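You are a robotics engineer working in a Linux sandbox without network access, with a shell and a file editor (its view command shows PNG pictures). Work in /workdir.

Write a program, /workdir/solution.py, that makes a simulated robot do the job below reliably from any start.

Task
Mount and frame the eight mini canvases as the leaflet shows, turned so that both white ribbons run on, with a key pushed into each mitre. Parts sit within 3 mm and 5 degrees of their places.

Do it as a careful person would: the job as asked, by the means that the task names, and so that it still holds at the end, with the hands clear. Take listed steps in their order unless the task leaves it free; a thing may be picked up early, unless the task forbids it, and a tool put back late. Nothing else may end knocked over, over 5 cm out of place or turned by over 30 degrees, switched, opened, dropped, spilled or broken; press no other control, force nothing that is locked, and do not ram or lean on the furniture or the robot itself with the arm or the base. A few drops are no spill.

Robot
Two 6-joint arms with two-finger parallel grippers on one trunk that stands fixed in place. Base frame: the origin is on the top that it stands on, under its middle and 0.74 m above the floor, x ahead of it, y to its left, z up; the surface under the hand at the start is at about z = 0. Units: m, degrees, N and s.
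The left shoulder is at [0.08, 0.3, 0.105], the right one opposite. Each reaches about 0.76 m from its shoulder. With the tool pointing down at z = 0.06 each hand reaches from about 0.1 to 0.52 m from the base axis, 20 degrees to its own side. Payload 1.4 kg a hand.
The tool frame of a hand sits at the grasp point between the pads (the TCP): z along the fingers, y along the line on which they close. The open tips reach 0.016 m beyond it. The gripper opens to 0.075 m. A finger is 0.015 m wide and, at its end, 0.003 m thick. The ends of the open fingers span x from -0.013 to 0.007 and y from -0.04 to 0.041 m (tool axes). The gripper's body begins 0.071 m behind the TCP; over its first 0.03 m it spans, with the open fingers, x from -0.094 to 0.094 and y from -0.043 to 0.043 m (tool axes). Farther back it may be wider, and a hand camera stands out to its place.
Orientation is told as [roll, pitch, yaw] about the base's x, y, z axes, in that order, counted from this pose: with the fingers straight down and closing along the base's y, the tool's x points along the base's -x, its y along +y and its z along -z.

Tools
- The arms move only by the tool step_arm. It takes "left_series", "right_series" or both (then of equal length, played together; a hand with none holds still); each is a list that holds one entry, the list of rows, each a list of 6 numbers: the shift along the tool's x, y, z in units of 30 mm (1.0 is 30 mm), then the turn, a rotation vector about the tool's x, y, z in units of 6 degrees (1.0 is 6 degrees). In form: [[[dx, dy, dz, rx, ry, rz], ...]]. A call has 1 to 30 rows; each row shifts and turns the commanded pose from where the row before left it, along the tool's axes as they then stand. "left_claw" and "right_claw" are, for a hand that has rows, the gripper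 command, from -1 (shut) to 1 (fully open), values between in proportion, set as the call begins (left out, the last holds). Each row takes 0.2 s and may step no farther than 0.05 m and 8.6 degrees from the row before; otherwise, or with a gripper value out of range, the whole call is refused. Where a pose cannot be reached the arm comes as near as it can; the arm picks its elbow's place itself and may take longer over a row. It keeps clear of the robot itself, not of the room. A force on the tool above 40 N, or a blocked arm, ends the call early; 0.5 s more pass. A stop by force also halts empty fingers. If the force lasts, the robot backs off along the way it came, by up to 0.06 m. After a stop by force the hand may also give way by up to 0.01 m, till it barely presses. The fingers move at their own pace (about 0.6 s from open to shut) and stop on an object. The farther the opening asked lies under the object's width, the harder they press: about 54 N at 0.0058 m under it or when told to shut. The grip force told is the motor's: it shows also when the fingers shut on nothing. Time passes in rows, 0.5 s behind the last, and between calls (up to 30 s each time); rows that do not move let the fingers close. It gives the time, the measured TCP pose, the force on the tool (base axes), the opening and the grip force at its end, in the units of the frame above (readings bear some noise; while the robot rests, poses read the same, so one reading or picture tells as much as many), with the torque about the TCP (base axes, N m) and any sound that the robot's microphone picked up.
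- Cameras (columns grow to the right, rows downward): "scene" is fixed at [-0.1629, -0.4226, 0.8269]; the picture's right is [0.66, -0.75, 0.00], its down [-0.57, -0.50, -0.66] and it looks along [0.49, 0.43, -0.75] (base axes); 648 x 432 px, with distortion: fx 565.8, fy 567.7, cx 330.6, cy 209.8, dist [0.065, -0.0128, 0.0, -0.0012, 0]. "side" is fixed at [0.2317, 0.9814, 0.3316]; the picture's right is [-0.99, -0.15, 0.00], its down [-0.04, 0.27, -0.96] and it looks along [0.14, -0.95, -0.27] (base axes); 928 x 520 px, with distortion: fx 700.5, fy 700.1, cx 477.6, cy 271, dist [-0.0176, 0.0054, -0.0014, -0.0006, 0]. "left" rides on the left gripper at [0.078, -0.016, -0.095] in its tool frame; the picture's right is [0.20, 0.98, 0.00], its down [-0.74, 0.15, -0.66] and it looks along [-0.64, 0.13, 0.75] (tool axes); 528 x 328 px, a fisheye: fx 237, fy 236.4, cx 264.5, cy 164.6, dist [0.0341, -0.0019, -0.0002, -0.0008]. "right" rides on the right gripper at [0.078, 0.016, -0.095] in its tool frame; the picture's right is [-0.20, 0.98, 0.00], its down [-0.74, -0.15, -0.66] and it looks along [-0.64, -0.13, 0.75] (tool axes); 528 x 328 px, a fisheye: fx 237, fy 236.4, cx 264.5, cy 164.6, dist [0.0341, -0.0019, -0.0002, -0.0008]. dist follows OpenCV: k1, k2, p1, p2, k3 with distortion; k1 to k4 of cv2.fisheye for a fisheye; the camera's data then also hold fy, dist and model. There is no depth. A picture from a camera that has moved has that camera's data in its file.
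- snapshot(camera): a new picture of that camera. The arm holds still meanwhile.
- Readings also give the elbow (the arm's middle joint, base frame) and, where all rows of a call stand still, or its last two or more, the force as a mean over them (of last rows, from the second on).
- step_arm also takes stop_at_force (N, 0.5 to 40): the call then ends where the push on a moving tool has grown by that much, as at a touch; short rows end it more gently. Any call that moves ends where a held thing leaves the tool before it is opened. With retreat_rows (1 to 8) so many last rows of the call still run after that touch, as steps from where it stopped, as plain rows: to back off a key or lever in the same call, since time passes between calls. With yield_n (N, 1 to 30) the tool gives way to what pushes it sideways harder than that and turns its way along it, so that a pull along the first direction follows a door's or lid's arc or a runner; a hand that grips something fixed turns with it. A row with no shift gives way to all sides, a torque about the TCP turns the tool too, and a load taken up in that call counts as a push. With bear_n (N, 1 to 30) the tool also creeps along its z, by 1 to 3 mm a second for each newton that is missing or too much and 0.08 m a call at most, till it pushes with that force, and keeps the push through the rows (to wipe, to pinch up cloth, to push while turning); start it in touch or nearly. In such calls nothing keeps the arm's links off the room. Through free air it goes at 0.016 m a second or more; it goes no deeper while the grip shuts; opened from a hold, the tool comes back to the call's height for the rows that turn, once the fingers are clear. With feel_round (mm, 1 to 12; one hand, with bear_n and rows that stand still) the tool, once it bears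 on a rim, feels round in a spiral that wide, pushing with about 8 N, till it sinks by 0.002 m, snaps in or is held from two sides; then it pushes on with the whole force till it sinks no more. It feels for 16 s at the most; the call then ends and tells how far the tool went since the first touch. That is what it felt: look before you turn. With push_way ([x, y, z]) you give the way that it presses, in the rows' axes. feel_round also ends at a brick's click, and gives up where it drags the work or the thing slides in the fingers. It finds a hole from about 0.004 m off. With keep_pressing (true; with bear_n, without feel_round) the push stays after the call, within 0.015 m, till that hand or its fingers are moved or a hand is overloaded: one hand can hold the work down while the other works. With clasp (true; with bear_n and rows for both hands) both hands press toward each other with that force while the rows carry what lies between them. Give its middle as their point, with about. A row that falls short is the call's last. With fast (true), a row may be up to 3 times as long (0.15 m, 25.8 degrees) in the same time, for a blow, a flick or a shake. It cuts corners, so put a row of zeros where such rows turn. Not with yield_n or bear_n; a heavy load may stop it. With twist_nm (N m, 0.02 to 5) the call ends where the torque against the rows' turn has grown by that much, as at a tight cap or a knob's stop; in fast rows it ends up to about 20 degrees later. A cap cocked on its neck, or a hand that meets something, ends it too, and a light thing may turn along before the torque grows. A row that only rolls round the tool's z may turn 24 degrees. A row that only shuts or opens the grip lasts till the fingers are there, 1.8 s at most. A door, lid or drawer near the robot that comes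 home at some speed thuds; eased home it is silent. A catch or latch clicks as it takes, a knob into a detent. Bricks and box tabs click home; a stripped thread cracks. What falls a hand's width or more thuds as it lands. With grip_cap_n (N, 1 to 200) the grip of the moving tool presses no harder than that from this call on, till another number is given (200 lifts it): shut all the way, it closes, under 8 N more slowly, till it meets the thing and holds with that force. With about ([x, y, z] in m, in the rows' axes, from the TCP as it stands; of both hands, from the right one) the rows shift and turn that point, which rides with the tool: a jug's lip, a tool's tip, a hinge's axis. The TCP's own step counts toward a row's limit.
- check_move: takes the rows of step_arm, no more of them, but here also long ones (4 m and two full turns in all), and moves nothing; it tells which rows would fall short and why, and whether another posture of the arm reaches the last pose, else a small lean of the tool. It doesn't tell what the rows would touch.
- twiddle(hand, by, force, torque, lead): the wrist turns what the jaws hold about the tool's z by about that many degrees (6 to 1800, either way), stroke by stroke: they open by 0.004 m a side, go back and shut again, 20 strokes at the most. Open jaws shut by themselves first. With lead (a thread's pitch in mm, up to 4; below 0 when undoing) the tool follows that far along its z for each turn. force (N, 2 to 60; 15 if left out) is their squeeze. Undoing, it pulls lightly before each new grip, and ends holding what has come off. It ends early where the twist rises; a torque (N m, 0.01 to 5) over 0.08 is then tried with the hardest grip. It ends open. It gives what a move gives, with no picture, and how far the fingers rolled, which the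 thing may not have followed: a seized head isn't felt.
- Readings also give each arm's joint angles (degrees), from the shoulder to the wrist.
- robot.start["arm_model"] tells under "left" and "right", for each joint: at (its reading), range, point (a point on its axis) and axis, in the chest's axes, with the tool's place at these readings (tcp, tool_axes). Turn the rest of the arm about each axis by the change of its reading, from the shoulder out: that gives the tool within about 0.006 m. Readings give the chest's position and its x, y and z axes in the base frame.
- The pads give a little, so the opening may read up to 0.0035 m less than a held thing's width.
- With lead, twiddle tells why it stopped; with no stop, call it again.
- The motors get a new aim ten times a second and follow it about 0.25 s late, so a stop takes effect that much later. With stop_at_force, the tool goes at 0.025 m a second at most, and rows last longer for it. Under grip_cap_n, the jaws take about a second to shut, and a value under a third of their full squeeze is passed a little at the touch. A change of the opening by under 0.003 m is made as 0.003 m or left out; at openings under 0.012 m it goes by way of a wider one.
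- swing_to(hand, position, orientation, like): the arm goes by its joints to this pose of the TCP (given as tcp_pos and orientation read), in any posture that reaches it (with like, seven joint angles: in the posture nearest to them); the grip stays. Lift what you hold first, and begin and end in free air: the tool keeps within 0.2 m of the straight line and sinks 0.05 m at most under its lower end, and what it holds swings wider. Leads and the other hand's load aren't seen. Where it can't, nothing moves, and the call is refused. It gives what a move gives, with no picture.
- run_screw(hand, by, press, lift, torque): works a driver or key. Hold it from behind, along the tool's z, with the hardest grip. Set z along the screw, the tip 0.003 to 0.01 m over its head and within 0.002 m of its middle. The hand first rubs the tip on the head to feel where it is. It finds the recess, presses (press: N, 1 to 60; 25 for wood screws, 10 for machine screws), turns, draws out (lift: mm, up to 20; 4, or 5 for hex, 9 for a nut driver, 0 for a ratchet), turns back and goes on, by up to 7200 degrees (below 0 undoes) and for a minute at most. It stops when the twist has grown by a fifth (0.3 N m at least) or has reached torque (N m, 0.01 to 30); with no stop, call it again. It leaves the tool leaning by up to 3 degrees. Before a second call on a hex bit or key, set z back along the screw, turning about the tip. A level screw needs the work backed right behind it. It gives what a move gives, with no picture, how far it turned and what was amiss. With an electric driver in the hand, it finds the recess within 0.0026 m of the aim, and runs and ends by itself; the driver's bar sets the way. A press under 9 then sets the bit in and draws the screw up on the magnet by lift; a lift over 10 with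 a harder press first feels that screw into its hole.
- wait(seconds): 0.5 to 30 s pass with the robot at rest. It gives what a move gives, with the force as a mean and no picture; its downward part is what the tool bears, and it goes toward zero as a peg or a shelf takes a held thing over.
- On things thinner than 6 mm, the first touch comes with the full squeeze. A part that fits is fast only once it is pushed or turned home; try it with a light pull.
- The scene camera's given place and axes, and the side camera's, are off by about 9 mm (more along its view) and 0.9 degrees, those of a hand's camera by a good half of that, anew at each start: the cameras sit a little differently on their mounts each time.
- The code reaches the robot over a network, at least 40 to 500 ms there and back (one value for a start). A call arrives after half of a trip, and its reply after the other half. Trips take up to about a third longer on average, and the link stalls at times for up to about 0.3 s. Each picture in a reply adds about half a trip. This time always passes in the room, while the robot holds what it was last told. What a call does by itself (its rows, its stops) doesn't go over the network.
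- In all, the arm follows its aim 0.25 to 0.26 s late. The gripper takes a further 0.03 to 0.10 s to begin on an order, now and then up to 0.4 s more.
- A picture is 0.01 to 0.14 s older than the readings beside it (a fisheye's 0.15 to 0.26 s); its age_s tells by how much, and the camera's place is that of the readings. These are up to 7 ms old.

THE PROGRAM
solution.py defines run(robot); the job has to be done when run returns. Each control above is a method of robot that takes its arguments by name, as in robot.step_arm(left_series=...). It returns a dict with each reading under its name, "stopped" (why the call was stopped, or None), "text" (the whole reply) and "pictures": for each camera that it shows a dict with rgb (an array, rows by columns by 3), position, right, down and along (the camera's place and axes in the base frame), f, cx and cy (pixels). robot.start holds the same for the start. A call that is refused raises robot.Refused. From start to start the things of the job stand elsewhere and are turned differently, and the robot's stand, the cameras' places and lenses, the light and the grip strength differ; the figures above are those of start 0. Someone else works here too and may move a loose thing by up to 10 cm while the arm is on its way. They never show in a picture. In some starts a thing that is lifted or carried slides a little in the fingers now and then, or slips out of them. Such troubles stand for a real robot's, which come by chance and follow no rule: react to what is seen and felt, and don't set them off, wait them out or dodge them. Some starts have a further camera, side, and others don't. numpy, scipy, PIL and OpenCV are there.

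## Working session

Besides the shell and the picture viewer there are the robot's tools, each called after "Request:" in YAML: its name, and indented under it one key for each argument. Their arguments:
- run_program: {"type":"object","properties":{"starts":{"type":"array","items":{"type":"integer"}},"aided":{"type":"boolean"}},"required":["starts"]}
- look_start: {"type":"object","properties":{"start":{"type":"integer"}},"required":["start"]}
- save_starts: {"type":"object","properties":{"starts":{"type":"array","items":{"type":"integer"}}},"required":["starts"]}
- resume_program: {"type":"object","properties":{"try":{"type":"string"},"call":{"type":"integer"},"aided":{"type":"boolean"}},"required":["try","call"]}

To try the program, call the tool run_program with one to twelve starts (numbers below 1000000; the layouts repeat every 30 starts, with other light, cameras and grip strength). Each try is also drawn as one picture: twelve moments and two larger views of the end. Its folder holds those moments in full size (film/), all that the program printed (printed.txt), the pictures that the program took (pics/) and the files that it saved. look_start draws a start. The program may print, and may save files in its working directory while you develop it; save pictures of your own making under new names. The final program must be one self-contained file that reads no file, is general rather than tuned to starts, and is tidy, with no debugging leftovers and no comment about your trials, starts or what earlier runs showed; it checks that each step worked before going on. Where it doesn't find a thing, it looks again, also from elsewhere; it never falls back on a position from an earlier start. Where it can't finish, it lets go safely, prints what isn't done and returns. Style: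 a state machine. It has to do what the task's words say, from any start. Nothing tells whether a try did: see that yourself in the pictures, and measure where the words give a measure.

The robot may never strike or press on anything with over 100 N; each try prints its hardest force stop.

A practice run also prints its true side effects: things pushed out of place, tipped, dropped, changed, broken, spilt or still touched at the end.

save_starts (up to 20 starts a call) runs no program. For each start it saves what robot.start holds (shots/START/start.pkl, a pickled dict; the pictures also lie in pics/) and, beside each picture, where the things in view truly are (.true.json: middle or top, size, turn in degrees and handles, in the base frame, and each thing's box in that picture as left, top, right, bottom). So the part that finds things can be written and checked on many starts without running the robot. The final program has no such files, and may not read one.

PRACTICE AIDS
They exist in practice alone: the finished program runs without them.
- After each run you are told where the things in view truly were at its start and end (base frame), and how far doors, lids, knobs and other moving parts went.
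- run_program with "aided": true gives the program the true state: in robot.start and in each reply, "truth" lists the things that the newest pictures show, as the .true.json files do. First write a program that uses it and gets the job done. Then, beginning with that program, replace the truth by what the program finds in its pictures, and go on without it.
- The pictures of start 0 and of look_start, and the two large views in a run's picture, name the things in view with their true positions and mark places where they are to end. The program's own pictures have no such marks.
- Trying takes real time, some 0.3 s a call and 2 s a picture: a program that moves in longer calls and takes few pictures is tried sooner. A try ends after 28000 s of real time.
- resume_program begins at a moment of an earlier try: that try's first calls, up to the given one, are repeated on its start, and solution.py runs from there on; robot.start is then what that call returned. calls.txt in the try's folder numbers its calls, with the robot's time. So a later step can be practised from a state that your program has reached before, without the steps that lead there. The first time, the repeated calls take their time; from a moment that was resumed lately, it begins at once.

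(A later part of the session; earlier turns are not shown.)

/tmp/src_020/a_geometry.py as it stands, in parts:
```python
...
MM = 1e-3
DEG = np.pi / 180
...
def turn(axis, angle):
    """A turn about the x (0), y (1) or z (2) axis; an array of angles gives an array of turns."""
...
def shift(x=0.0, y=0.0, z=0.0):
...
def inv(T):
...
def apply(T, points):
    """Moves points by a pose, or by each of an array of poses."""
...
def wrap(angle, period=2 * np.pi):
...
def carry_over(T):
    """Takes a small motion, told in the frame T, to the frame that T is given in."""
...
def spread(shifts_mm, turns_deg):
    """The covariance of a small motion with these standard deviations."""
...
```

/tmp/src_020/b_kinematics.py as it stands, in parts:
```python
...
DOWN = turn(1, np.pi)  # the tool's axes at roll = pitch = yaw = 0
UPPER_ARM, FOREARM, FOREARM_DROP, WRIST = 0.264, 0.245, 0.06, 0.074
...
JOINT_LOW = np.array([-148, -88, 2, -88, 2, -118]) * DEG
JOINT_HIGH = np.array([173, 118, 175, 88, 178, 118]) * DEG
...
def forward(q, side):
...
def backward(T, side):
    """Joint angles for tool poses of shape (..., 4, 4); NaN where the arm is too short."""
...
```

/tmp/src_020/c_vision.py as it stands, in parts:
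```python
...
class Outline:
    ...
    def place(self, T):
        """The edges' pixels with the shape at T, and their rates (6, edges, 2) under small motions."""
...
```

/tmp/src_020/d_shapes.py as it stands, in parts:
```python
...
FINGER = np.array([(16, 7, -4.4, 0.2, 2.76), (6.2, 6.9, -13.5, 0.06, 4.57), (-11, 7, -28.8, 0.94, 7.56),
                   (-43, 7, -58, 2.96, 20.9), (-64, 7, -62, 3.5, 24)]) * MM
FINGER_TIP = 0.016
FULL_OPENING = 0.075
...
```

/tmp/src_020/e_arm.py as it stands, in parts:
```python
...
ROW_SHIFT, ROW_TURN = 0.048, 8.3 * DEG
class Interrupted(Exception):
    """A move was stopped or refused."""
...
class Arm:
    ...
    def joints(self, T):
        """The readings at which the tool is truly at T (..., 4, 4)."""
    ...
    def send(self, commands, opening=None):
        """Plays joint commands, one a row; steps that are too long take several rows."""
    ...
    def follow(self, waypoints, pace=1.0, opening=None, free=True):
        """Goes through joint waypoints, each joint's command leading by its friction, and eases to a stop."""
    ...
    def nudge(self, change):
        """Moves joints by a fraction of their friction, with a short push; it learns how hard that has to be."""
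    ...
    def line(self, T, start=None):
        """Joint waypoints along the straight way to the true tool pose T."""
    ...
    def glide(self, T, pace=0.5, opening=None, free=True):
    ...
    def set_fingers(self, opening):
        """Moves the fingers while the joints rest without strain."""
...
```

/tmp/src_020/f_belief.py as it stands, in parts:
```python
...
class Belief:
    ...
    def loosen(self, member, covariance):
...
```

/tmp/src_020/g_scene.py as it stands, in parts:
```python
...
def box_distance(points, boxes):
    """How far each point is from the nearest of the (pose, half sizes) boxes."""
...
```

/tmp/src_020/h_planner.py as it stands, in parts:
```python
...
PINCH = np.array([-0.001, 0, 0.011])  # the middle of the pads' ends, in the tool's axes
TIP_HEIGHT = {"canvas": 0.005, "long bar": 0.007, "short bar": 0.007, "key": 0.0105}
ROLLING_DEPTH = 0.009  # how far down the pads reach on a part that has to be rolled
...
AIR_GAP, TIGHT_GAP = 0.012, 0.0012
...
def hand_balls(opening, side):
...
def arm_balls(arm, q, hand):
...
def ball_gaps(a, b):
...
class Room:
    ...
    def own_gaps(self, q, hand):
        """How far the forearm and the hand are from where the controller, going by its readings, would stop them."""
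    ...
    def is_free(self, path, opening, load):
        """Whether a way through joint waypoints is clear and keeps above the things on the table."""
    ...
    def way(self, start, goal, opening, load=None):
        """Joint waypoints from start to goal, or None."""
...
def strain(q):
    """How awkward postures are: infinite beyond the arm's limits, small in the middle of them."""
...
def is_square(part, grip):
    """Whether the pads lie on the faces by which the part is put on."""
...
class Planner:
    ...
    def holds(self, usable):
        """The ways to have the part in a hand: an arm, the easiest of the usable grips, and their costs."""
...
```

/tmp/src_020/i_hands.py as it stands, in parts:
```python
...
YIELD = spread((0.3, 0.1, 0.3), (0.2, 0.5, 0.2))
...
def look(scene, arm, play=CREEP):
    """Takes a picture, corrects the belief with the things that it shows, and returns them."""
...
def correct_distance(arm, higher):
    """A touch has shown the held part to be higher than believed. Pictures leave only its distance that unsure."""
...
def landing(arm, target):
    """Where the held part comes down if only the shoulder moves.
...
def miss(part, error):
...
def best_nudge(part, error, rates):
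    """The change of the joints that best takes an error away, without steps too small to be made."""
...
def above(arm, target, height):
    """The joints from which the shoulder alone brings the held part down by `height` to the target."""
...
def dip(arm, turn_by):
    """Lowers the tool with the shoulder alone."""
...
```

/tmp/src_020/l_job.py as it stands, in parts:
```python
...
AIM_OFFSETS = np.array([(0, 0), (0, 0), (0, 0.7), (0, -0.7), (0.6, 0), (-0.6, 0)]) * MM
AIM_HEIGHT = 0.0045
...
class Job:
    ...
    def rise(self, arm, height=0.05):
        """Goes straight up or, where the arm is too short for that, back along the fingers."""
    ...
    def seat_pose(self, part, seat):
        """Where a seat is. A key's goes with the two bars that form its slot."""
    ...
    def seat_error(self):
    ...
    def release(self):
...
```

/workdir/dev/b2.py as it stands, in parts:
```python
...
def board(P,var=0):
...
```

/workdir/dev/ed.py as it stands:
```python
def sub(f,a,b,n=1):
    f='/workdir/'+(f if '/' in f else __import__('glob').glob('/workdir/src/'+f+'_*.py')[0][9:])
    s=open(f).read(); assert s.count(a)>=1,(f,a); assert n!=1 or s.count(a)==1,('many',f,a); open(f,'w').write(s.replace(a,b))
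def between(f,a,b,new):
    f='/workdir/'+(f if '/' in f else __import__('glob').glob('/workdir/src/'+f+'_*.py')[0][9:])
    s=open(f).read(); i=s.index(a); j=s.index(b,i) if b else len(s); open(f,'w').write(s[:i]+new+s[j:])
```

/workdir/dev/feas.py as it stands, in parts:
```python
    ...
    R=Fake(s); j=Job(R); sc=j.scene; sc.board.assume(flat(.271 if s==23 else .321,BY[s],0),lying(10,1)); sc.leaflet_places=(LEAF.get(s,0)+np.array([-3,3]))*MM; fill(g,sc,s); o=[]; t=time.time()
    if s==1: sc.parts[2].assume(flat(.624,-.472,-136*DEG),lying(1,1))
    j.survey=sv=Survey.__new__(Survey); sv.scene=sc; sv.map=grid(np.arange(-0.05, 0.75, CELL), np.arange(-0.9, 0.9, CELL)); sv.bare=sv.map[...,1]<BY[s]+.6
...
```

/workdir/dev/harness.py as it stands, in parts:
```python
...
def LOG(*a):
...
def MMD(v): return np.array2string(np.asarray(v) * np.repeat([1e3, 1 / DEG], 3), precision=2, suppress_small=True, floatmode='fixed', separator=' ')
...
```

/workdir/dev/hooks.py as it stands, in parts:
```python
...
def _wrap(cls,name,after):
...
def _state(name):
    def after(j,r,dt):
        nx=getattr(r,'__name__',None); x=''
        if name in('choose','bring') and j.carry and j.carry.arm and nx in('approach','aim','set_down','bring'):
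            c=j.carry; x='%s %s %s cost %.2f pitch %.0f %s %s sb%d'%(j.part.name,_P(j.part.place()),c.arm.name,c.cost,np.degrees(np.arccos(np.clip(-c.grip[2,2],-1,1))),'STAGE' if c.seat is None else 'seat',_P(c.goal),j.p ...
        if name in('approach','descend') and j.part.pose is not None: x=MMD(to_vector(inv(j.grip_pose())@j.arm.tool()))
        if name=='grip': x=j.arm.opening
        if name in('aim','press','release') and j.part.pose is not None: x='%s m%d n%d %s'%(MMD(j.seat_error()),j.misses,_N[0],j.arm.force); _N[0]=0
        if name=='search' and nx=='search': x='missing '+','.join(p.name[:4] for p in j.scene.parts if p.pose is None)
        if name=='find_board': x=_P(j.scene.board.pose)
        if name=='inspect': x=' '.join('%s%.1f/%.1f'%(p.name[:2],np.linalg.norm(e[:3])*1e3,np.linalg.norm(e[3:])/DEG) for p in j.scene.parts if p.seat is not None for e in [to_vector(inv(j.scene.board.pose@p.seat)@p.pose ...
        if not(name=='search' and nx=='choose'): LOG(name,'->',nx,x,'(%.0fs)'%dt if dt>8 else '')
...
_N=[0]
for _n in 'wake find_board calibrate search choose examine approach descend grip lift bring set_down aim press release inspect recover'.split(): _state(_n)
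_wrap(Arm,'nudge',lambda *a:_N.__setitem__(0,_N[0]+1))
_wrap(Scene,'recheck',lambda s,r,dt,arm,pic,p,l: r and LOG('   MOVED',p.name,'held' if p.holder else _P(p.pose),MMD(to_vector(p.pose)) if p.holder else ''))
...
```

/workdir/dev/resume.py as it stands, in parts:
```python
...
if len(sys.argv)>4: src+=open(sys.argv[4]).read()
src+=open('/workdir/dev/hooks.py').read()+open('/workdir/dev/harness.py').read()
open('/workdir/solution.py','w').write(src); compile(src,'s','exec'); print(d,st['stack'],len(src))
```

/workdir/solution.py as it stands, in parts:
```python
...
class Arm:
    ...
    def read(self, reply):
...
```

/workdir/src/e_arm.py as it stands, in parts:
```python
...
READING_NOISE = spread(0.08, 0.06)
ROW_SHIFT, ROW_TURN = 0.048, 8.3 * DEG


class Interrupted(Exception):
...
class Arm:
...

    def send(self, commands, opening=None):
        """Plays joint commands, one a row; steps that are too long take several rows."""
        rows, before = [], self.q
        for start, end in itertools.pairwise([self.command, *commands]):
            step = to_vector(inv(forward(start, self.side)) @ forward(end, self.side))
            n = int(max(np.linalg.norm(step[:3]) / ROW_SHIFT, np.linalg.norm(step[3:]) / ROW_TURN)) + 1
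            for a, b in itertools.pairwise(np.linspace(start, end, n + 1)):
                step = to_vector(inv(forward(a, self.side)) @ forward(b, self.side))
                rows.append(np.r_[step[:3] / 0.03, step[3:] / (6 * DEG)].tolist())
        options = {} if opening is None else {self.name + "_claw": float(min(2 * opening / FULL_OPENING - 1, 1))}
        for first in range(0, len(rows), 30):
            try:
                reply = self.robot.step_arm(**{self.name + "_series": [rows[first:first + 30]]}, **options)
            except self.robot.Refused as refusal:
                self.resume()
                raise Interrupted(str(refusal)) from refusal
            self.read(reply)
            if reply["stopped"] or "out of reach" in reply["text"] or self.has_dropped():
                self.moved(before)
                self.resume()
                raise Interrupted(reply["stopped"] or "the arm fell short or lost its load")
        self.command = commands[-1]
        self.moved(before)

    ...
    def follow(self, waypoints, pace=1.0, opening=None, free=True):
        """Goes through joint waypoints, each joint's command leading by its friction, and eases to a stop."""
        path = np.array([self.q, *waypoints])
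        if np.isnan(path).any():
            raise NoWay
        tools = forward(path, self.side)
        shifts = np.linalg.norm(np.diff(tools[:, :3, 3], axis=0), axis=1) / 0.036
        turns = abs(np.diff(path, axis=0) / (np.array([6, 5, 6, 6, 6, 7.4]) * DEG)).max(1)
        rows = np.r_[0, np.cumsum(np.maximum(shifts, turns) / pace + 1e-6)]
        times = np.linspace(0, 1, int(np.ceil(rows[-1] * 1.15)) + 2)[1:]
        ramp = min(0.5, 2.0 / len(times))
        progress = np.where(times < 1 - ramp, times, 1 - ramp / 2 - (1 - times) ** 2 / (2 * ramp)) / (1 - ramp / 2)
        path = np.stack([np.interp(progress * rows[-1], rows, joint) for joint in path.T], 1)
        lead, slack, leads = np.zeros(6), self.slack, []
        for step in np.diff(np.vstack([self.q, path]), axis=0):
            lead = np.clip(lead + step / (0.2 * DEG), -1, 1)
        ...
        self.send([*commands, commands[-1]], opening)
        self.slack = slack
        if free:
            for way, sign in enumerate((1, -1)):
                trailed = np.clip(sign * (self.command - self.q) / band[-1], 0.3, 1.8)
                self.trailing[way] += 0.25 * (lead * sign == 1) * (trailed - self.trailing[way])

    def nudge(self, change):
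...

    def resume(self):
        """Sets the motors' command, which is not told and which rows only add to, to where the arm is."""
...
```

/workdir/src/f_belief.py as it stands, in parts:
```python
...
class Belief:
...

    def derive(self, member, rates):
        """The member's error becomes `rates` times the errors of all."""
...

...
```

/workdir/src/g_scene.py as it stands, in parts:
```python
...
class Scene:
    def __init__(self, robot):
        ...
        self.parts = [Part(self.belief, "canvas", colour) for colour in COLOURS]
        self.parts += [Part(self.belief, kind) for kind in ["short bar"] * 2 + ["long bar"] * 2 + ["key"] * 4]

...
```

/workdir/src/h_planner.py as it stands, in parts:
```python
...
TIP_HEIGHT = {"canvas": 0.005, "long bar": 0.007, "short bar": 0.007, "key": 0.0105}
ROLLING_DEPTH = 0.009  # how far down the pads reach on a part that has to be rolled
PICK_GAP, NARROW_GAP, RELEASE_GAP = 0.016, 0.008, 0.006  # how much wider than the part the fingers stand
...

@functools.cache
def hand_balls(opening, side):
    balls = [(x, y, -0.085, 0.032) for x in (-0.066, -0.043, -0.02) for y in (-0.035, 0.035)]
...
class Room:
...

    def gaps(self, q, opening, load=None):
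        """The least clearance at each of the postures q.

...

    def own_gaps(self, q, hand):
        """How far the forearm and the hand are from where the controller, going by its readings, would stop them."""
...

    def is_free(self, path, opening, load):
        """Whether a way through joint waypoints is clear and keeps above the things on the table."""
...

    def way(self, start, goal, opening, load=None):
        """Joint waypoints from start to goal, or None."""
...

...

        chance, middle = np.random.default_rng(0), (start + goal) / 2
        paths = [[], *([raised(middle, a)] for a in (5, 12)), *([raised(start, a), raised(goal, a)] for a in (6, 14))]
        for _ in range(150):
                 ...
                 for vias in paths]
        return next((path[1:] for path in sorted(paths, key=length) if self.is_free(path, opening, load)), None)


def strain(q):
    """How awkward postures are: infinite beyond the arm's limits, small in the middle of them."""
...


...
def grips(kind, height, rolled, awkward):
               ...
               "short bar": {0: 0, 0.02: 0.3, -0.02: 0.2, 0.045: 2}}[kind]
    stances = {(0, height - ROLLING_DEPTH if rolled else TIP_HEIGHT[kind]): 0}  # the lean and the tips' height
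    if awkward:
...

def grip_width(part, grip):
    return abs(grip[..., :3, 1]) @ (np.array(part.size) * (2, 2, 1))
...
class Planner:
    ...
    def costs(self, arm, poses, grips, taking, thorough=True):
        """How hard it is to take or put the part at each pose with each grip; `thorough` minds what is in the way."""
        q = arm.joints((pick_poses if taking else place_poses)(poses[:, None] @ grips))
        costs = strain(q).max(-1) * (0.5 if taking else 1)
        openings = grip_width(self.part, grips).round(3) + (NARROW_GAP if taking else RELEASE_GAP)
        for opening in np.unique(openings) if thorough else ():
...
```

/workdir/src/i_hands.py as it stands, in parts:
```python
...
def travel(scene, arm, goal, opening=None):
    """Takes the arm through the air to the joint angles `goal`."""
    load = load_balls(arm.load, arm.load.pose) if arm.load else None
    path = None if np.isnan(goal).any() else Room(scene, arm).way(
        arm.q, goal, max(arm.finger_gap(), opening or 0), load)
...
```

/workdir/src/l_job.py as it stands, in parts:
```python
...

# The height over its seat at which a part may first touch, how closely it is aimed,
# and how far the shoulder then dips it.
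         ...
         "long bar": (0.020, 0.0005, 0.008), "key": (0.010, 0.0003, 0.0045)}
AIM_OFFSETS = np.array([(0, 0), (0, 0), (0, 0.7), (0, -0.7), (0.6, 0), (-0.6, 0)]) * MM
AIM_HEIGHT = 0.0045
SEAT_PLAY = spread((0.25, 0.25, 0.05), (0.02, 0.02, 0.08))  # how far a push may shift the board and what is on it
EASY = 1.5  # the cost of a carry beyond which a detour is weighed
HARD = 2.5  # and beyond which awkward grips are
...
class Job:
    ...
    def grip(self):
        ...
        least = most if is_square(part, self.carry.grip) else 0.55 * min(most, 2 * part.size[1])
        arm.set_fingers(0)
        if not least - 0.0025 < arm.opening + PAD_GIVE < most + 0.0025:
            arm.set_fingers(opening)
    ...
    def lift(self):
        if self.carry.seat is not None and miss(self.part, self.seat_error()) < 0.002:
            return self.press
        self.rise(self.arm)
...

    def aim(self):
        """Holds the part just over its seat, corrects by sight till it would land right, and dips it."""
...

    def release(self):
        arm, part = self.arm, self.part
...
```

```bash
cd /workdir/dev && export OMP_NUM_THREADS=1 OPENBLAS_NUM_THREADS=1 && cat > e7.py <<'E'
from ed import *
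# ---- clearances
between('h','    def gaps(self, q, opening, load=None):','    def own_gaps','''    def gaps(self, q, opening):
        """The least clearance at each of the postures q."""
        return self.each_gap(q, hand_balls(round(opening, 3), self.arm.side)).min(1)

    def each_gap(self, q, hand):
        """For each posture, the clearances from the table, low things, tall ones, the other arm and the robot itself.

        The table, whose height is sure, may come nearer than other things; the robot itself has to stay farther off.
        """
        balls = arm_balls(self.arm, q, hand)
        centres, radii = balls[..., :3].reshape(-1, 3), balls[..., 3].ravel()
        heights, from_low = centres[:, 2] - radii, np.ones(len(radii))
        low = heights < 0.08
        if low.any():
            from_low[low] = box_distance(centres[low], self.low) - radii[low]
        gaps = np.array([6 * (heights - self.table), from_low, box_distance(centres, self.tall) - radii])
        return np.c_[gaps.reshape(3, len(q), -1).min(2).T, ball_gaps(balls, self.other) - 0.01, self.own_gaps(q, hand) / 3]

''')
between('h','    def is_free(self','    def way(','''    def is_free(self, path, hand):
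        """Whether a way through joint waypoints is clear and keeps above the things on the table.

        Only near its ends may it pass things as closely as it does there.
        """
        steps = [np.linspace(a, b, int(abs((b - a) * (1, 1, 1, 0.6, 0.5, 0.4)).max() / (1.6 * DEG)) + 2)
                 for a, b in itertools.pairwise(path)]
        q = np.vstack(steps)
        balls = arm_balls(self.arm, q, hand)
        heights = (balls[..., 2] - balls[..., 3]).min(1)
        if heights.min() < min(0.045, heights[0], heights[-1]) - 0.002:
            return False
        away = np.linalg.norm(balls[:, None, -1, :3] - balls[[0, -1], -1, :3], axis=-1)
        least = (self.each_gap(q[[0, -1]], hand) - 0.001 + 0.06 * np.maximum(away - 0.05, 0)[..., None]).min(1)
        least = np.minimum(least, AIR_GAP)
        return all((self.each_gap(q[first::4], hand) >= least[first::4]).all() for first in range(min(4, len(q))))

''')
sub('h','''        chance, middle = np.random.default_rng(0), (start + goal) / 2
''','''        hand = np.vstack([hand_balls(round(opening, 3), self.arm.side), load])
        chance, middle = np.random.default_rng(0), (start + goal) / 2
''')
sub('h','def way(self, start, goal, opening, load=None):','def way(self, start, goal, opening, load):')
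sub('h','self.is_free(path, opening, load)), None)','self.is_free(path, hand)), None)')
sub('i','if arm.load else None\n    path','if arm.load else np.zeros((0, 4))\n    path')
# ---- reach
between('h','def strain(q):','@functools.cache\ndef grips','''def strain(q, elbow):
    """How awkward postures are: infinite beyond the arm's limits, small in the middle of them.

    Toward full stretch the true `elbow` angle parts from its reading, till the calibration no longer holds.
    """
    margin = np.minimum(q - JOINT_LOW, JOINT_HIGH - q).min(-1)
    bend, apart = np.minimum(q[..., 2], elbow) - np.arctan2(FOREARM_DROP, FOREARM), abs(q[..., 2] - elbow)
    cost = (np.maximum(0, 1 - margin / (12 * DEG)) ** 2 + 3 * np.maximum(0, 1 - bend / (55 * DEG)) ** 2
            + np.maximum(0, apart / (4 * DEG) - 3) ** 2
            + 0.5 * ((q[..., 4] - np.pi / 2) / (45 * DEG)) ** 2 + 0.1 * (q[..., 1] / (60 * DEG)) ** 2)
    return np.where((margin > 2.5 * DEG) & (bend > 10 * DEG) & (apart < 18 * DEG), cost, np.inf)


''')
sub('h','''        q = arm.joints((pick_poses if taking else place_poses)(poses[:, None] @ grips))
        costs = strain(q).max(-1) * (0.5 if taking else 1)
''','''        tools = (pick_poses if taking else place_poses)(poses[:, None] @ grips)
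        q, hand = arm.joints(tools), hand_balls(0.03, arm.side)
        costs = strain(q, backward(tools, arm.side)[..., 2]).max(-1) * (0.5 if taking else 1)
        costs[(tools[..., -1, 2, :3] @ hand[:, :3].T - hand[:, 3]).min(-1) + tools[..., -1, 2, 3] < 0] = np.inf
''')
# ---- grips
between('h','    stances = {(0, height - ROLLING_DEPTH','def grip_width','''    odd_stances = {}  # the lean and the tips' height
    if awkward:
        offsets |= {"canvas": {0.020: 3.5}, "key": {0.005: 0.7, -0.005: 0.7}}.get(kind, {})
        leans = (0, 8, -8) if kind == "canvas" else (0, 11, -11, 22, -22)
        odd_stances = {(lean, 0.5 * height): 0.5 + 0.08 * abs(lean) for lean in leans} | {(0, height - 0.004): 2.0}
    pitches = (0, -10, -20, -32, -42, 10, 20, 28, 36, 43, 48) + awkward * (-5, -15, -26, -37, 51)
    tips = np.array([(FINGER[0, i], 0, FINGER_TIP) for i in (1, 2)])
    poses, costs = [], []
    for yaw, pitch, offset in itertools.product(yaws, pitches, offsets):
        skew, tilted = abs(wrap(yaw, 90)), DOWN @ turn(1, -pitch * DEG)
        if skew > 20 and offset:
            continue
        x, z = apply(tilted, PINCH)[0], apply(tilted, tips)[:, 2].min()
        usual = height - ROLLING_DEPTH if rolled else FETCH_HEIGHT if kind == "key" and yaw % 180 != 90 else TIP_HEIGHT[kind]
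        for (lean, tip), cost in (odd_stances | {(0, usual): 0}).items():
            poses.append(turn(2, yaw * DEG) @ shift(-x - offset, 0, tip) @ turn(0, lean * DEG) @ shift(z=-z) @ tilted)
            costs.append(offsets[offset] + cost + (pitch / 30) ** 2 + (skew > 0) * (0.6 + 0.02 * min(skew, 24)))
    return np.array(poses), np.array(costs)


''')
sub('h','ROLLING_DEPTH = 0.009','FETCH_HEIGHT = 0.005  # of the tips, on a key that is not taken by its ends\nROLLING_DEPTH = 0.009')
sub('e','def send(self, commands, opening=None):','def send(self, commands, opening=None, **options):')
sub('e','''        options = {} if opening is None else {self.name + "_claw": float(min(2 * opening / FULL_OPENING - 1, 1))}
''','''        if opening is not None:
            options[self.name + "_claw"] = float(min(2 * opening / FULL_OPENING - 1, 1))
''')
sub('e','''    def resume(self):''','''    def shut(self, force):
        self.send([self.q] * 3, 0, grip_cap_n=force)

    def resume(self):''')
sub('l','        arm.set_fingers(0)\n','        arm.shut(LIGHT_SQUEEZE if part.kind == "key" and not is_square(part, self.carry.grip) else FULL_SQUEEZE)\n')
sub('l','EASY = 1.5 ','FULL_SQUEEZE, LIGHT_SQUEEZE = 200, 12  # a key that is not held by its ends would be squeezed out\nEASY = 1.5 ')
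# ---- arrival
sub('e','''        self.slack = slack
        if free:
''','''        self.slack = slack
        if free and np.linalg.norm((forward(self.q, self.side) - tools[-1])[:3, 3]) > ARRIVAL:
            self.resume()
            raise Interrupted("something is in the way")
        if free:
''')
sub('e','ROW_SHIFT, ROW_TURN = 0.048, 8.3 * DEG\n','ROW_SHIFT, ROW_TURN = 0.048, 8.3 * DEG\nARRIVAL = 0.025  # how far from its goal a move through free air may end\n')
# ---- bars
sub('g','["short bar"] * 2 + ["long bar"] * 2','["long bar"] * 2 + ["short bar"] * 2')
sub('f','''    def derive(self''','''    def jolt(self, bodies, covariance):
        """The bodies may have moved as one, about the first of them."""
        rates = np.zeros((len(self.covariance), 6))
        for body in bodies:
            rates[body.block] = carry_over(inv(body.pose) @ bodies[0].pose)
        self.covariance += rates @ covariance @ rates.T

    def derive(self''')
between('l','# The height over its seat','AIM_OFFSETS =','''# How a part goes in: the height over its seat at which it may first touch, how closely it is aimed, how far the
# shoulder then dips it, the height under which it has entered, and how far outside its seat it is aimed.
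Entry = collections.namedtuple("Entry", "touch tolerance depth entered wide")
ENTRIES = {"canvas": Entry(0.0083, 0.0006, 0.0045, 0.0065, 0), "key": Entry(0.010, 0.0003, 0.0045, 0.0082, 0),
           "first bar": Entry(0.017, 0.0006, 0.006, 0.0148, 0), "last bar": Entry(0.020, 0.0007, 0.008, 0.0148, 0.0017)}
''')
sub('l','''SEAT_PLAY = spread((0.25, 0.25, 0.05), (0.02, 0.02, 0.08))  # how far a push may shift the board and what is on it
''','''BOARD_PLAY = spread((0.4, 0.4, 0), (0, 0, 0.08))  # how far a push may shift the board in its jig
SEAT_PLAY = spread((0.12, 0.12, 0.02), (0.01, 0.01, 0.04))  # and a part on its seat
''')
between('l','    def aim(self):','    def release(self):','''    def entry(self):
        """A bar that goes between others has to pass their mitres before it gets to its dowels."""
        if self.part.material != "bar":
            return ENTRIES[self.part.kind]
        placed = {bar.kind for bar in self.scene.parts if bar.material == "bar" and bar.seat is not None}
        return ENTRIES["last bar" if placed - {self.part.kind} else "first bar"]

    def has_entered(self):
        """Goes by the highest corner, less what the pictures leave unsure of the tilt."""
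        error = self.seat_error()
        return error[2] + max(abs(error[[4, 3]]) @ self.part.size[:2] - 0.001, 0) < self.entry().entered

    def aim(self):
        """Holds the part just over its seat, corrects by sight till it would land right, and dips it."""
        arm, part, entry = self.arm, self.part, self.entry()

        def target():
            return self.seat_pose(part, self.carry.seat) @ shift(*AIM_OFFSETS[self.misses] + (0, entry.wide), entry.touch)

        arm.follow(np.vstack([arm.line(target() @ shift(z=0.016) @ inv(part.pose)), above(arm, target(), AIM_HEIGHT)]), 0.25)
        arm.resume()
        for nudges in range(10):
            look(self.scene, arm)
            error, rates, angle = landing(arm, target())
            height = (inv(target()) @ part.place())[2, 3]
            if miss(part, error) < entry.tolerance * (1 + nudges / 10) or nudges == 9:
                break
            change = best_nudge(part, error, rates)
            change[1] = -0.3 * DEG * (height < 0.002)
            arm.nudge(change)
        dip(arm, angle * (height + entry.depth) / height if height > 0.001 else DEG)
        look(self.scene, arm, YIELD)
        return self.ease_in

    def push(self, goal):
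        """Drives the part toward a pose in its seat's axes, and looks where it has got to."""
        scene, part = self.scene, self.part
        self.arm.glide(self.seat_pose(part, self.carry.seat) @ goal @ inv(part.pose), 0.15, free=False)
        placed = [other for other in scene.parts if other.seat is not None]
        scene.belief.jolt([scene.board] + placed, BOARD_PLAY)
        for other in placed:
            scene.belief.loosen(other, SEAT_PLAY)
        look(scene, self.arm, YIELD)

    def ease_in(self):
        """Pushes gently till the part has entered. One that was aimed wide first slides inward over its dowels."""
        for inward, down in [(0.0035, 0.004)] * (self.entry().wide > 0) + [(0, 0.009)]:
            if not self.has_entered():
                self.push(shift(y=-inward, z=self.seat_error()[2] - down))
        return self.press if self.has_entered() else self.withdraw

    def press(self):
        """Pushes the part home. A bar that jams is let go, since pulling it out would lift the board."""
        for pushes in range(4):
            self.push(shift(z=-0.003 * (pushes + 1)))
            if self.seat_error()[2] < 0.0012 + 0.0004 * pushes:
                return self.release
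            if not self.has_entered():
                return self.withdraw
        return self.release if self.part.material == "bar" and self.part.setbacks < 4 else self.withdraw

    def withdraw(self):
        """Lifts a part that does not go in, to be aimed anew."""
        arm, part, entry = self.arm, self.part, self.entry()
        if part.kind == "key" and not self.misses and not self.has_entered():
            correct_distance(arm, entry.touch - 0.6 * MM - self.seat_error()[2])
        self.misses += 1
        self.rise(arm, entry.touch + 0.008 - self.seat_error()[2])
        if self.misses % 3:
            return self.aim
        part.setbacks += 1
        self.rise(arm, 0.025)
        return self.bring

''')
sub('l','''< 0.002:
            return self.press''','''< 0.002:
            return self.ease_in''')
sub('dev/hooks.py',"aim press release","aim ease_in withdraw press release")
sub('dev/hooks.py',"if name in('aim','press','release')","if name in('aim','ease_in','press','release')")
sub('dev/hooks.py',"_wrap(Arm,'nudge'","_wrap(Job,'push',lambda j,r,dt,goal: LOG('   push',(goal[:3,3]*1e3).round(1),MMD(j.seat_error()),j.arm.force))\n_wrap(Arm,'nudge'")
E
python e7.py && grep -n "\.gaps(\|is_free\|parts\[" ../src/*.py | cut -c1-150; cat brief.py stats.py fake.py
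```

```text
../src/h_planner.py:141:    def is_free(self, path, hand):
../src/h_planner.py:175:        return next((path[1:] for path in sorted(paths, key=length) if self.is_free(path, hand)), None)
../src/h_planner.py:272:                gaps = self.rooms[arm].gaps(q[able].reshape(-1, 6), opening).reshape(able.sum(), -1).min(1)
../src/j_views.py:151:            gains *= Room(self.scene, arm, parked=True).gaps(q, FULL_OPENING) > 0.025
../src/l_job.py:207:        return -1 if np.isnan(q).any() else Room(self.scene, self.arm, [self.part]).gaps(q, opening).min()
"""brief.py tag [from [to]] : log without the routine lines"""
import sys,re,glob
d=sorted(glob.glob('/workdir/runs/*'+sys.argv[1]))[-1]; a=int(sys.argv[2]) if len(sys.argv)>2 else 0; b=int(sys.argv[3]) if len(sys.argv)>3 else 1e9
full=len(sys.argv)>4
for l in open(d+'/out.txt'):
    m=re.match(r'\[(\d+) ',l)
    if m and not a<=int(m[1])<=b: continue
    if not full and re.search(r'approach -> descend|descend -> grip|grip -> lift|lift -> bring|release -> choose|aim -> press|bring -> aim|press -> release|search -> search|bring -> set_down|set_down -> choose|drag -> search|approach -> drag',l): continue
    if not full and 'found' in l and m and int(m[1])<45: continue
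    print(l.rstrip().replace(' canvas','').replace('choose -> approach','>').replace('-0.000','0').replace('0.000','0')[:170])
"""stats.py kind glob... : every dip of that kind of part and its outcome"""
import sys,re,glob
kind=sys.argv[1]
for pat in sys.argv[2:]:
  for d in sorted(glob.glob('/workdir/runs/'+pat)):
    try: L=open(d+'/out.txt').read().split('\n')
    except: continue
    cur=None; pend=None
    for l in L:
        m=re.search(r'(choose -> approach|bring -> aim) (.*?) \(.*?\) (left|right) cost \S+ pitch (\d+) (\w+) \((\S+) (\S+)',l)
        if m: cur=m.groups()
        if cur and kind in cur[1]:
            if 'aim -> press' in l: pend=l
            elif re.search(r'press ->|!! press',l):
                f=lambda s: re.sub(r'\s+',' ',s.split('->')[-1].split(' ',2)[-1]) if s else 'NODIP'
                print(d[-12:].replace('_start','/').replace('s/',''),l.split()[0][1:],cur[2][0],'p'+cur[3],cur[5],f(pend),'|',l.split()[4] if '->' in l else 'STOP',f(l).split(' m')[0]); pend=None
import sys; sys.path.insert(0,'/workdir/dev')
from vis import *
from layouts import layout,BY,LEAF
class Fake:
    class Refused(Exception): pass
    def __init__(s,n): s.start=pickle.load(open(f'/workdir/shots/{n}/start.pkl','rb'))
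def true_by(n):
    L=[t for t in layout(n) if t['name']=='long frame bar']
    return BY[n]
def fill(g,scene,n,sd=(6,4)):
    used=set()
    for t in layout(n):
        nm=t['name'].replace(' mini','').replace(' frame','').replace('bow-tie ','')
        p=next((p for p in scene.parts if p.name==nm and p not in used),None)
        if p is None: continue
        used.add(p); p.assume(g['flat'](*t['centre'][:2],t['yaw']*g['DEG']),g['lying'](*sd))
```

```bash
cd /workdir/dev && export OMP_NUM_THREADS=1 OPENBLAS_NUM_THREADS=1 && python - <<'E'
from ed import *
sub('dev/feas.py',"    if s==1:","    for a in sc.arms: a.state[3]=float(os.environ.get('D4',0))*DEG; a.state[6]=float(os.environ.get('D4',0))*3.9*MM\n    if s==1:")
sub('dev/brief.py','aim -> press|','aim -> ease_in|ease_in -> press|   push|')
E
(for d in -6.5 ; do echo D4 $d; D4=$d python feas.py 3 7 13 15 18 20 24 29; done > /tmp/f1.txt 2>&1 &) ; for d in 5 0; do echo D4 $d; D4=$d python feas.py 3 7 13 15 18 20 24 29; done; cat /tmp/f1.txt
```

```text
D4 5
3 0.1748 l0.0 l0.0 l0.2 l0.2/10 r0.2/10 l0.6/20 r1.5/28 *l1.9/36 l0.0 | l0.0 *l1.0/10 l0.0 | l0.0 l0.2 | r0.0 l0.6/20 l0.7/20 *r0.8 l0.0 | 9s
7 -0.3252 r0.0 r0.0 r0.0 r0.0 r0.8/20 r1.3/20 *l1.7/43 r0.0 *r2.0/43 r0.0 | r0.0 r0.7 | r0.0 r1.0/10 | r0.0 r0.4 r0.6/20 *r2.2/43 r0.0 | 6s
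13 -0.1252 r0.0 r0.0 r0.1 l0.3 r0.6/10 l0.8/20 *l0.9/10 r0.0 *r0.9/10 r0.0 | r0.0 l0.0 | r0.1 r0.5/10 | r0.0 r0.0 l0.2 *l2.0/48 r0.0 | 8s
15 -0.0252 r0.0 r0.1 r0.2 r0.6/20 l1.2/28 *r0.9/10 r0.0 *l0.9/10 l0.0 *l1.2/10 r0.0 | l0.0 *r0.8 r0.0 | r0.5/10 l1.4/28 | l0.0 r0.0 r0.0 *l2.2/48 l0.0 | 13s
18 -0.2252 r0.0 r0.0 r0.0 r0.1/10 r0.2/10 r1.4/28 *l1.4/28 r0.0 *l2.5/48 r0.0 | r0.0 r0.0 | r0.0 r0.8/10 | r0.1/10 l0.2/10 r0.7 *r1.9/19L-11 r0.1/10 | 21s
20 0.1748 l0.0 l0.0 l0.0 l0.0 r0.3/10 r1.3/20 *l1.7/36 l0.0 *r0.8 l0.0 | l0.0 r0.1 | l0.0 l0.9/10 | ? l0.2/10 r0.5/20 *r1.1/20 l0.0 | 8s
24 0.1748 l0.0 l0.0 l0.1 l0.1 l0.6/20 r1.5/28 *r0.9/10 l0.0 *l2.6/48 l0.0 | l0.0 r0.1 | l0.0 l0.9/10 | l0.0 l0.1 l0.5/10 *r1.2/20 l0.2/10 | 14s
29 -0.3252 r0.0 r0.0 r0.0 r0.1 r0.5/10 r0.6/20 r1.3/28 *r2.9/48 r0.0 | r0.0 *r1.4/20 r0.0 | r0.0 r0.2 | r0.0 r0.2/10 *r1.6/36 r0.0 *r1.7/43 r0.0 | 9s
D4 0
3 0.1748 l0.0 l0.0 r0.3/10 l0.3/10 l0.5/10 l1.3/20 *r1.0/10 l0.0 *l1.9/36 l0.0 | l0.0 r1.0/28 | l0.0 l0.4 | r0.1 l0.6/20 l0.7/20 *r0.8 l0.0 | 9s
7 -0.3252 r0.0 r0.0 r0.0 r0.0 r0.9/20 *r1.1/20 r0.0 *l1.7/36 r0.0 *r2.0/43 r0.0 | r0.0 r0.3 | r0.0 r1.1/10 | r0.0 r0.6/20 *r1.0/20 r0.0 *r2.3/43 r0.0 | 7s
13 -0.1252 r0.0 r0.0 r0.1 r0.1 l0.8/20 *l0.9 r0.0 *l0.9/10 r0.0 *r0.9/10 r0.1 | r0.0 l0.0 | r0.1 *r1.1/10 r0.0 | r0.0 r0.0 l0.4 *l1.9/48 r0.0 | 12s
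15 -0.0252 r0.0 r0.1/10 r0.2/10 r0.7/20 l1.2/28 r1.3/20 *l0.9/10 l0.0 *l1.2/10 r0.0 | l0.0 *r0.8 r0.0 | r0.5/10 l1.4/28 | l0.0 r0.0 r0.0 *l2.2/48 l0.0 | 10s
18 -0.2252 r0.0 r0.0 r0.0 r0.0 r0.2/10 r1.5/28 *l1.4/36 r0.0 *l2.5/48 r0.0 | r0.0 r0.0 | r0.0 r0.9/10 | r0.1/10 l0.3/10 r0.3/10 *r1.4/20 r0.1/10 | 6s
20 0.1748 l0.0 l0.0 l0.0 l0.0 r0.4/10 *r0.8 l0.0 *l1.7/36 l0.0 *r0.8 l0.0 | l0.0 r0.2/10 | l0.0 l1.0/10 | ? l0.3/10 r0.5/20 *r1.1/20 l0.0 | 11s
24 0.1748 l0.0 l0.0 l0.1/10 l0.2/10 l0.6/20 *r0.9/10 l0.0 *r0.9/10 l0.0 *l2.4/43 l0.0 | l0.0 r0.2/10 | l0.0 l1.0/10 | l0.0 l0.0 l0.5/10 *r1.2/20 l0.2/10 | 10s
29 -0.3252 r0.0 r0.0 r0.0 r0.0 r0.1 r0.6/20 r1.3/28 *r2.9/48 r0.0 | r0.0 r0.5 | r0.0 r0.2 | r0.0 r0.3/10 *r1.6/36 r0.0 *r1.8/43 r0.1 | 8s
D4 -6.5
3 0.1748 l0.0 l0.0 l0.1/10 r0.5/20 l0.6/20 l1.2/20 *r1.0/10 l0.0 *l2.4/43 l0.0 | l0.0 *l1.0 l0.2/10 | l0.2/10 *l1.9/36 l0.0 | r0.2/10 l0.9/20 l1.0/28 *r1.0/10 l0.1/10 | 10s
7 -0.3252 r0.0 r0.0 r0.0 r0.2/10 *r1.2/28 r0.0 *r2.2/43 r0.0 *l1.9/48 r0.0 *r1.2/28 r0.0 | r0.1 r0.4 | r0.2 *r1.4/11L11 r0.0 | r0.2 r1.1/28 *r1.6/10 r0.0 *r2.8/48 r0.1/10 | 15s
13 -0.1252 r0.0 r0.0 r0.0 r0.4/10 r1.1/28 l1.2/28 *r1.0 r0.2/10 *l1.1/10 r0.2/10 | r0.1/10 l0.2/10 | r0.3/10 *r2.2/36 r0.2/10 | r0.0 r0.1 *l1.0 r0.1/10 *l2.6/48 r0.6/20 | 13s
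15 -0.0252 r0.2/10 r0.2/10 r0.5/10 r0.8/20 r0.9/20 *l1.8/36 l0.3/10 *l1.2/20 r0.0 *l0.9/10 l0.0 | l0.0 *r0.8 r0.0 | r1.0/20 *r1.8/43 r0.0 | l0.0 r0.0 r0.2/10 *l2.8/48 l0.2/10 | 15s
18 -0.2252 r0.0 r0.0 r0.0 r0.0 r0.4/10 *r1.5/36 r0.0 *l1.5/36 r0.0 *l4.0/51L-8 r0.0 | r0.0 r0.2/10 | r0.2/10 *r1.4/11L11 r0.0 | r0.1 r0.2/10 l0.5/20 *r1.4/20 r0.2/10 | 15s
20 0.1748 l0.0 l0.0 l0.2/10 l0.2/10 r1.0/20 *r0.8 l0.0 *l2.3/43 l0.0 *r0.8 l0.0 | l0.0 r0.2/10 | l0.2/10 *l1.4/11L11 l0.0 | ? l0.6/20 r0.7/20 *r1.4/28 l0.0 | 18s
24 0.1748 l0.0 l0.1 l0.2/10 l0.3/10 l0.8/20 *r0.9/10 l0.0 *r1.0/20 l0.0 *l3.5/51L-8 l0.0 | l0.0 r0.2/10 | l0.2/10 *l1.4/11L11 l0.0 | l0.5/20 r0.6/20 l0.7 *l1.0/10 l0.1/10 | 19s
29 -0.3252 r0.0 r0.1 r0.1 r0.2 r0.3/10 r0.7/20 *l1.1/20 r0.0 XXpur | r0.0 r0.2 | r0.2 *r1.4/11L11 r0.0 | r0.0 r0.5/20 *r1.8/43 r0.0 *r1.9/43 r0.1/10 | 9s
```

```bash
cd /workdir && export OMP_NUM_THREADS=1 OPENBLAS_NUM_THREADS=1 && python dev/build.py && python -c "
import ast;ast.parse(open('solution.py').read())" && cat dev/harness.py && cp -r src /tmp/src_022
```

```text
import pickle as _pk, time as _tm, traceback as _tb
class _Rec:
    def __init__(s, robot):
        s.robot, s.start, s.Refused, s.n, s.t = robot, robot.start, robot.Refused, 0, 0
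        s.f = open('rec.pkl', 'wb') if getattr(robot, 'replay', 0) is not True else None
        s.put(('start', {}, robot.start))
    def put(s, e):
        if s.f is None: return
        name, kw, r = e
        if isinstance(r, dict) and r.get('pictures'):
            r = dict(r, pictures={k: dict(p, rgb=cv2.imencode('.png', np.ascontiguousarray(p['rgb']))[1].tobytes()) for k, p in r['pictures'].items()})
        _pk.dump((name, kw, r), s.f); s.f.flush()
    def __getattr__(s, name):
        def call(**kw):
            s.n += 1
            try: r = getattr(s.robot, name)(**kw)
            except s.Refused as e:
                s.put((name, kw, str(e))); LOG('REFUSED', name, str(e)[:200]); raise
            s.put((name, kw, r)); s.t = r.get('time_s', s.t)
            for k in r:
                if 'leant' in k: LOG('ALARM', k)
            return r
        return call
_R = None; _out = None
def LOG(*a):
    global _out
    line = '[%d %.0fs] ' % (_R.n, _R.t) + ' '.join(str(x) for x in a)
    if getattr(_R.robot, 'replay', 0) is True: print(line); return
    _out = _out or open('out.txt', 'w')
    _out.write(line + '\n'); _out.flush()
def MMD(v): return np.array2string(np.asarray(v) * np.repeat([1e3, 1 / DEG], 3), precision=2, suppress_small=True, floatmode='fixed', separator=' ')
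def run(robot):
    global _R
    _R = _Rec(robot)
    try: _main(_R)
    except Exception:
        LOG(_tb.format_exc()); print(_tb.format_exc()[-300:])
```

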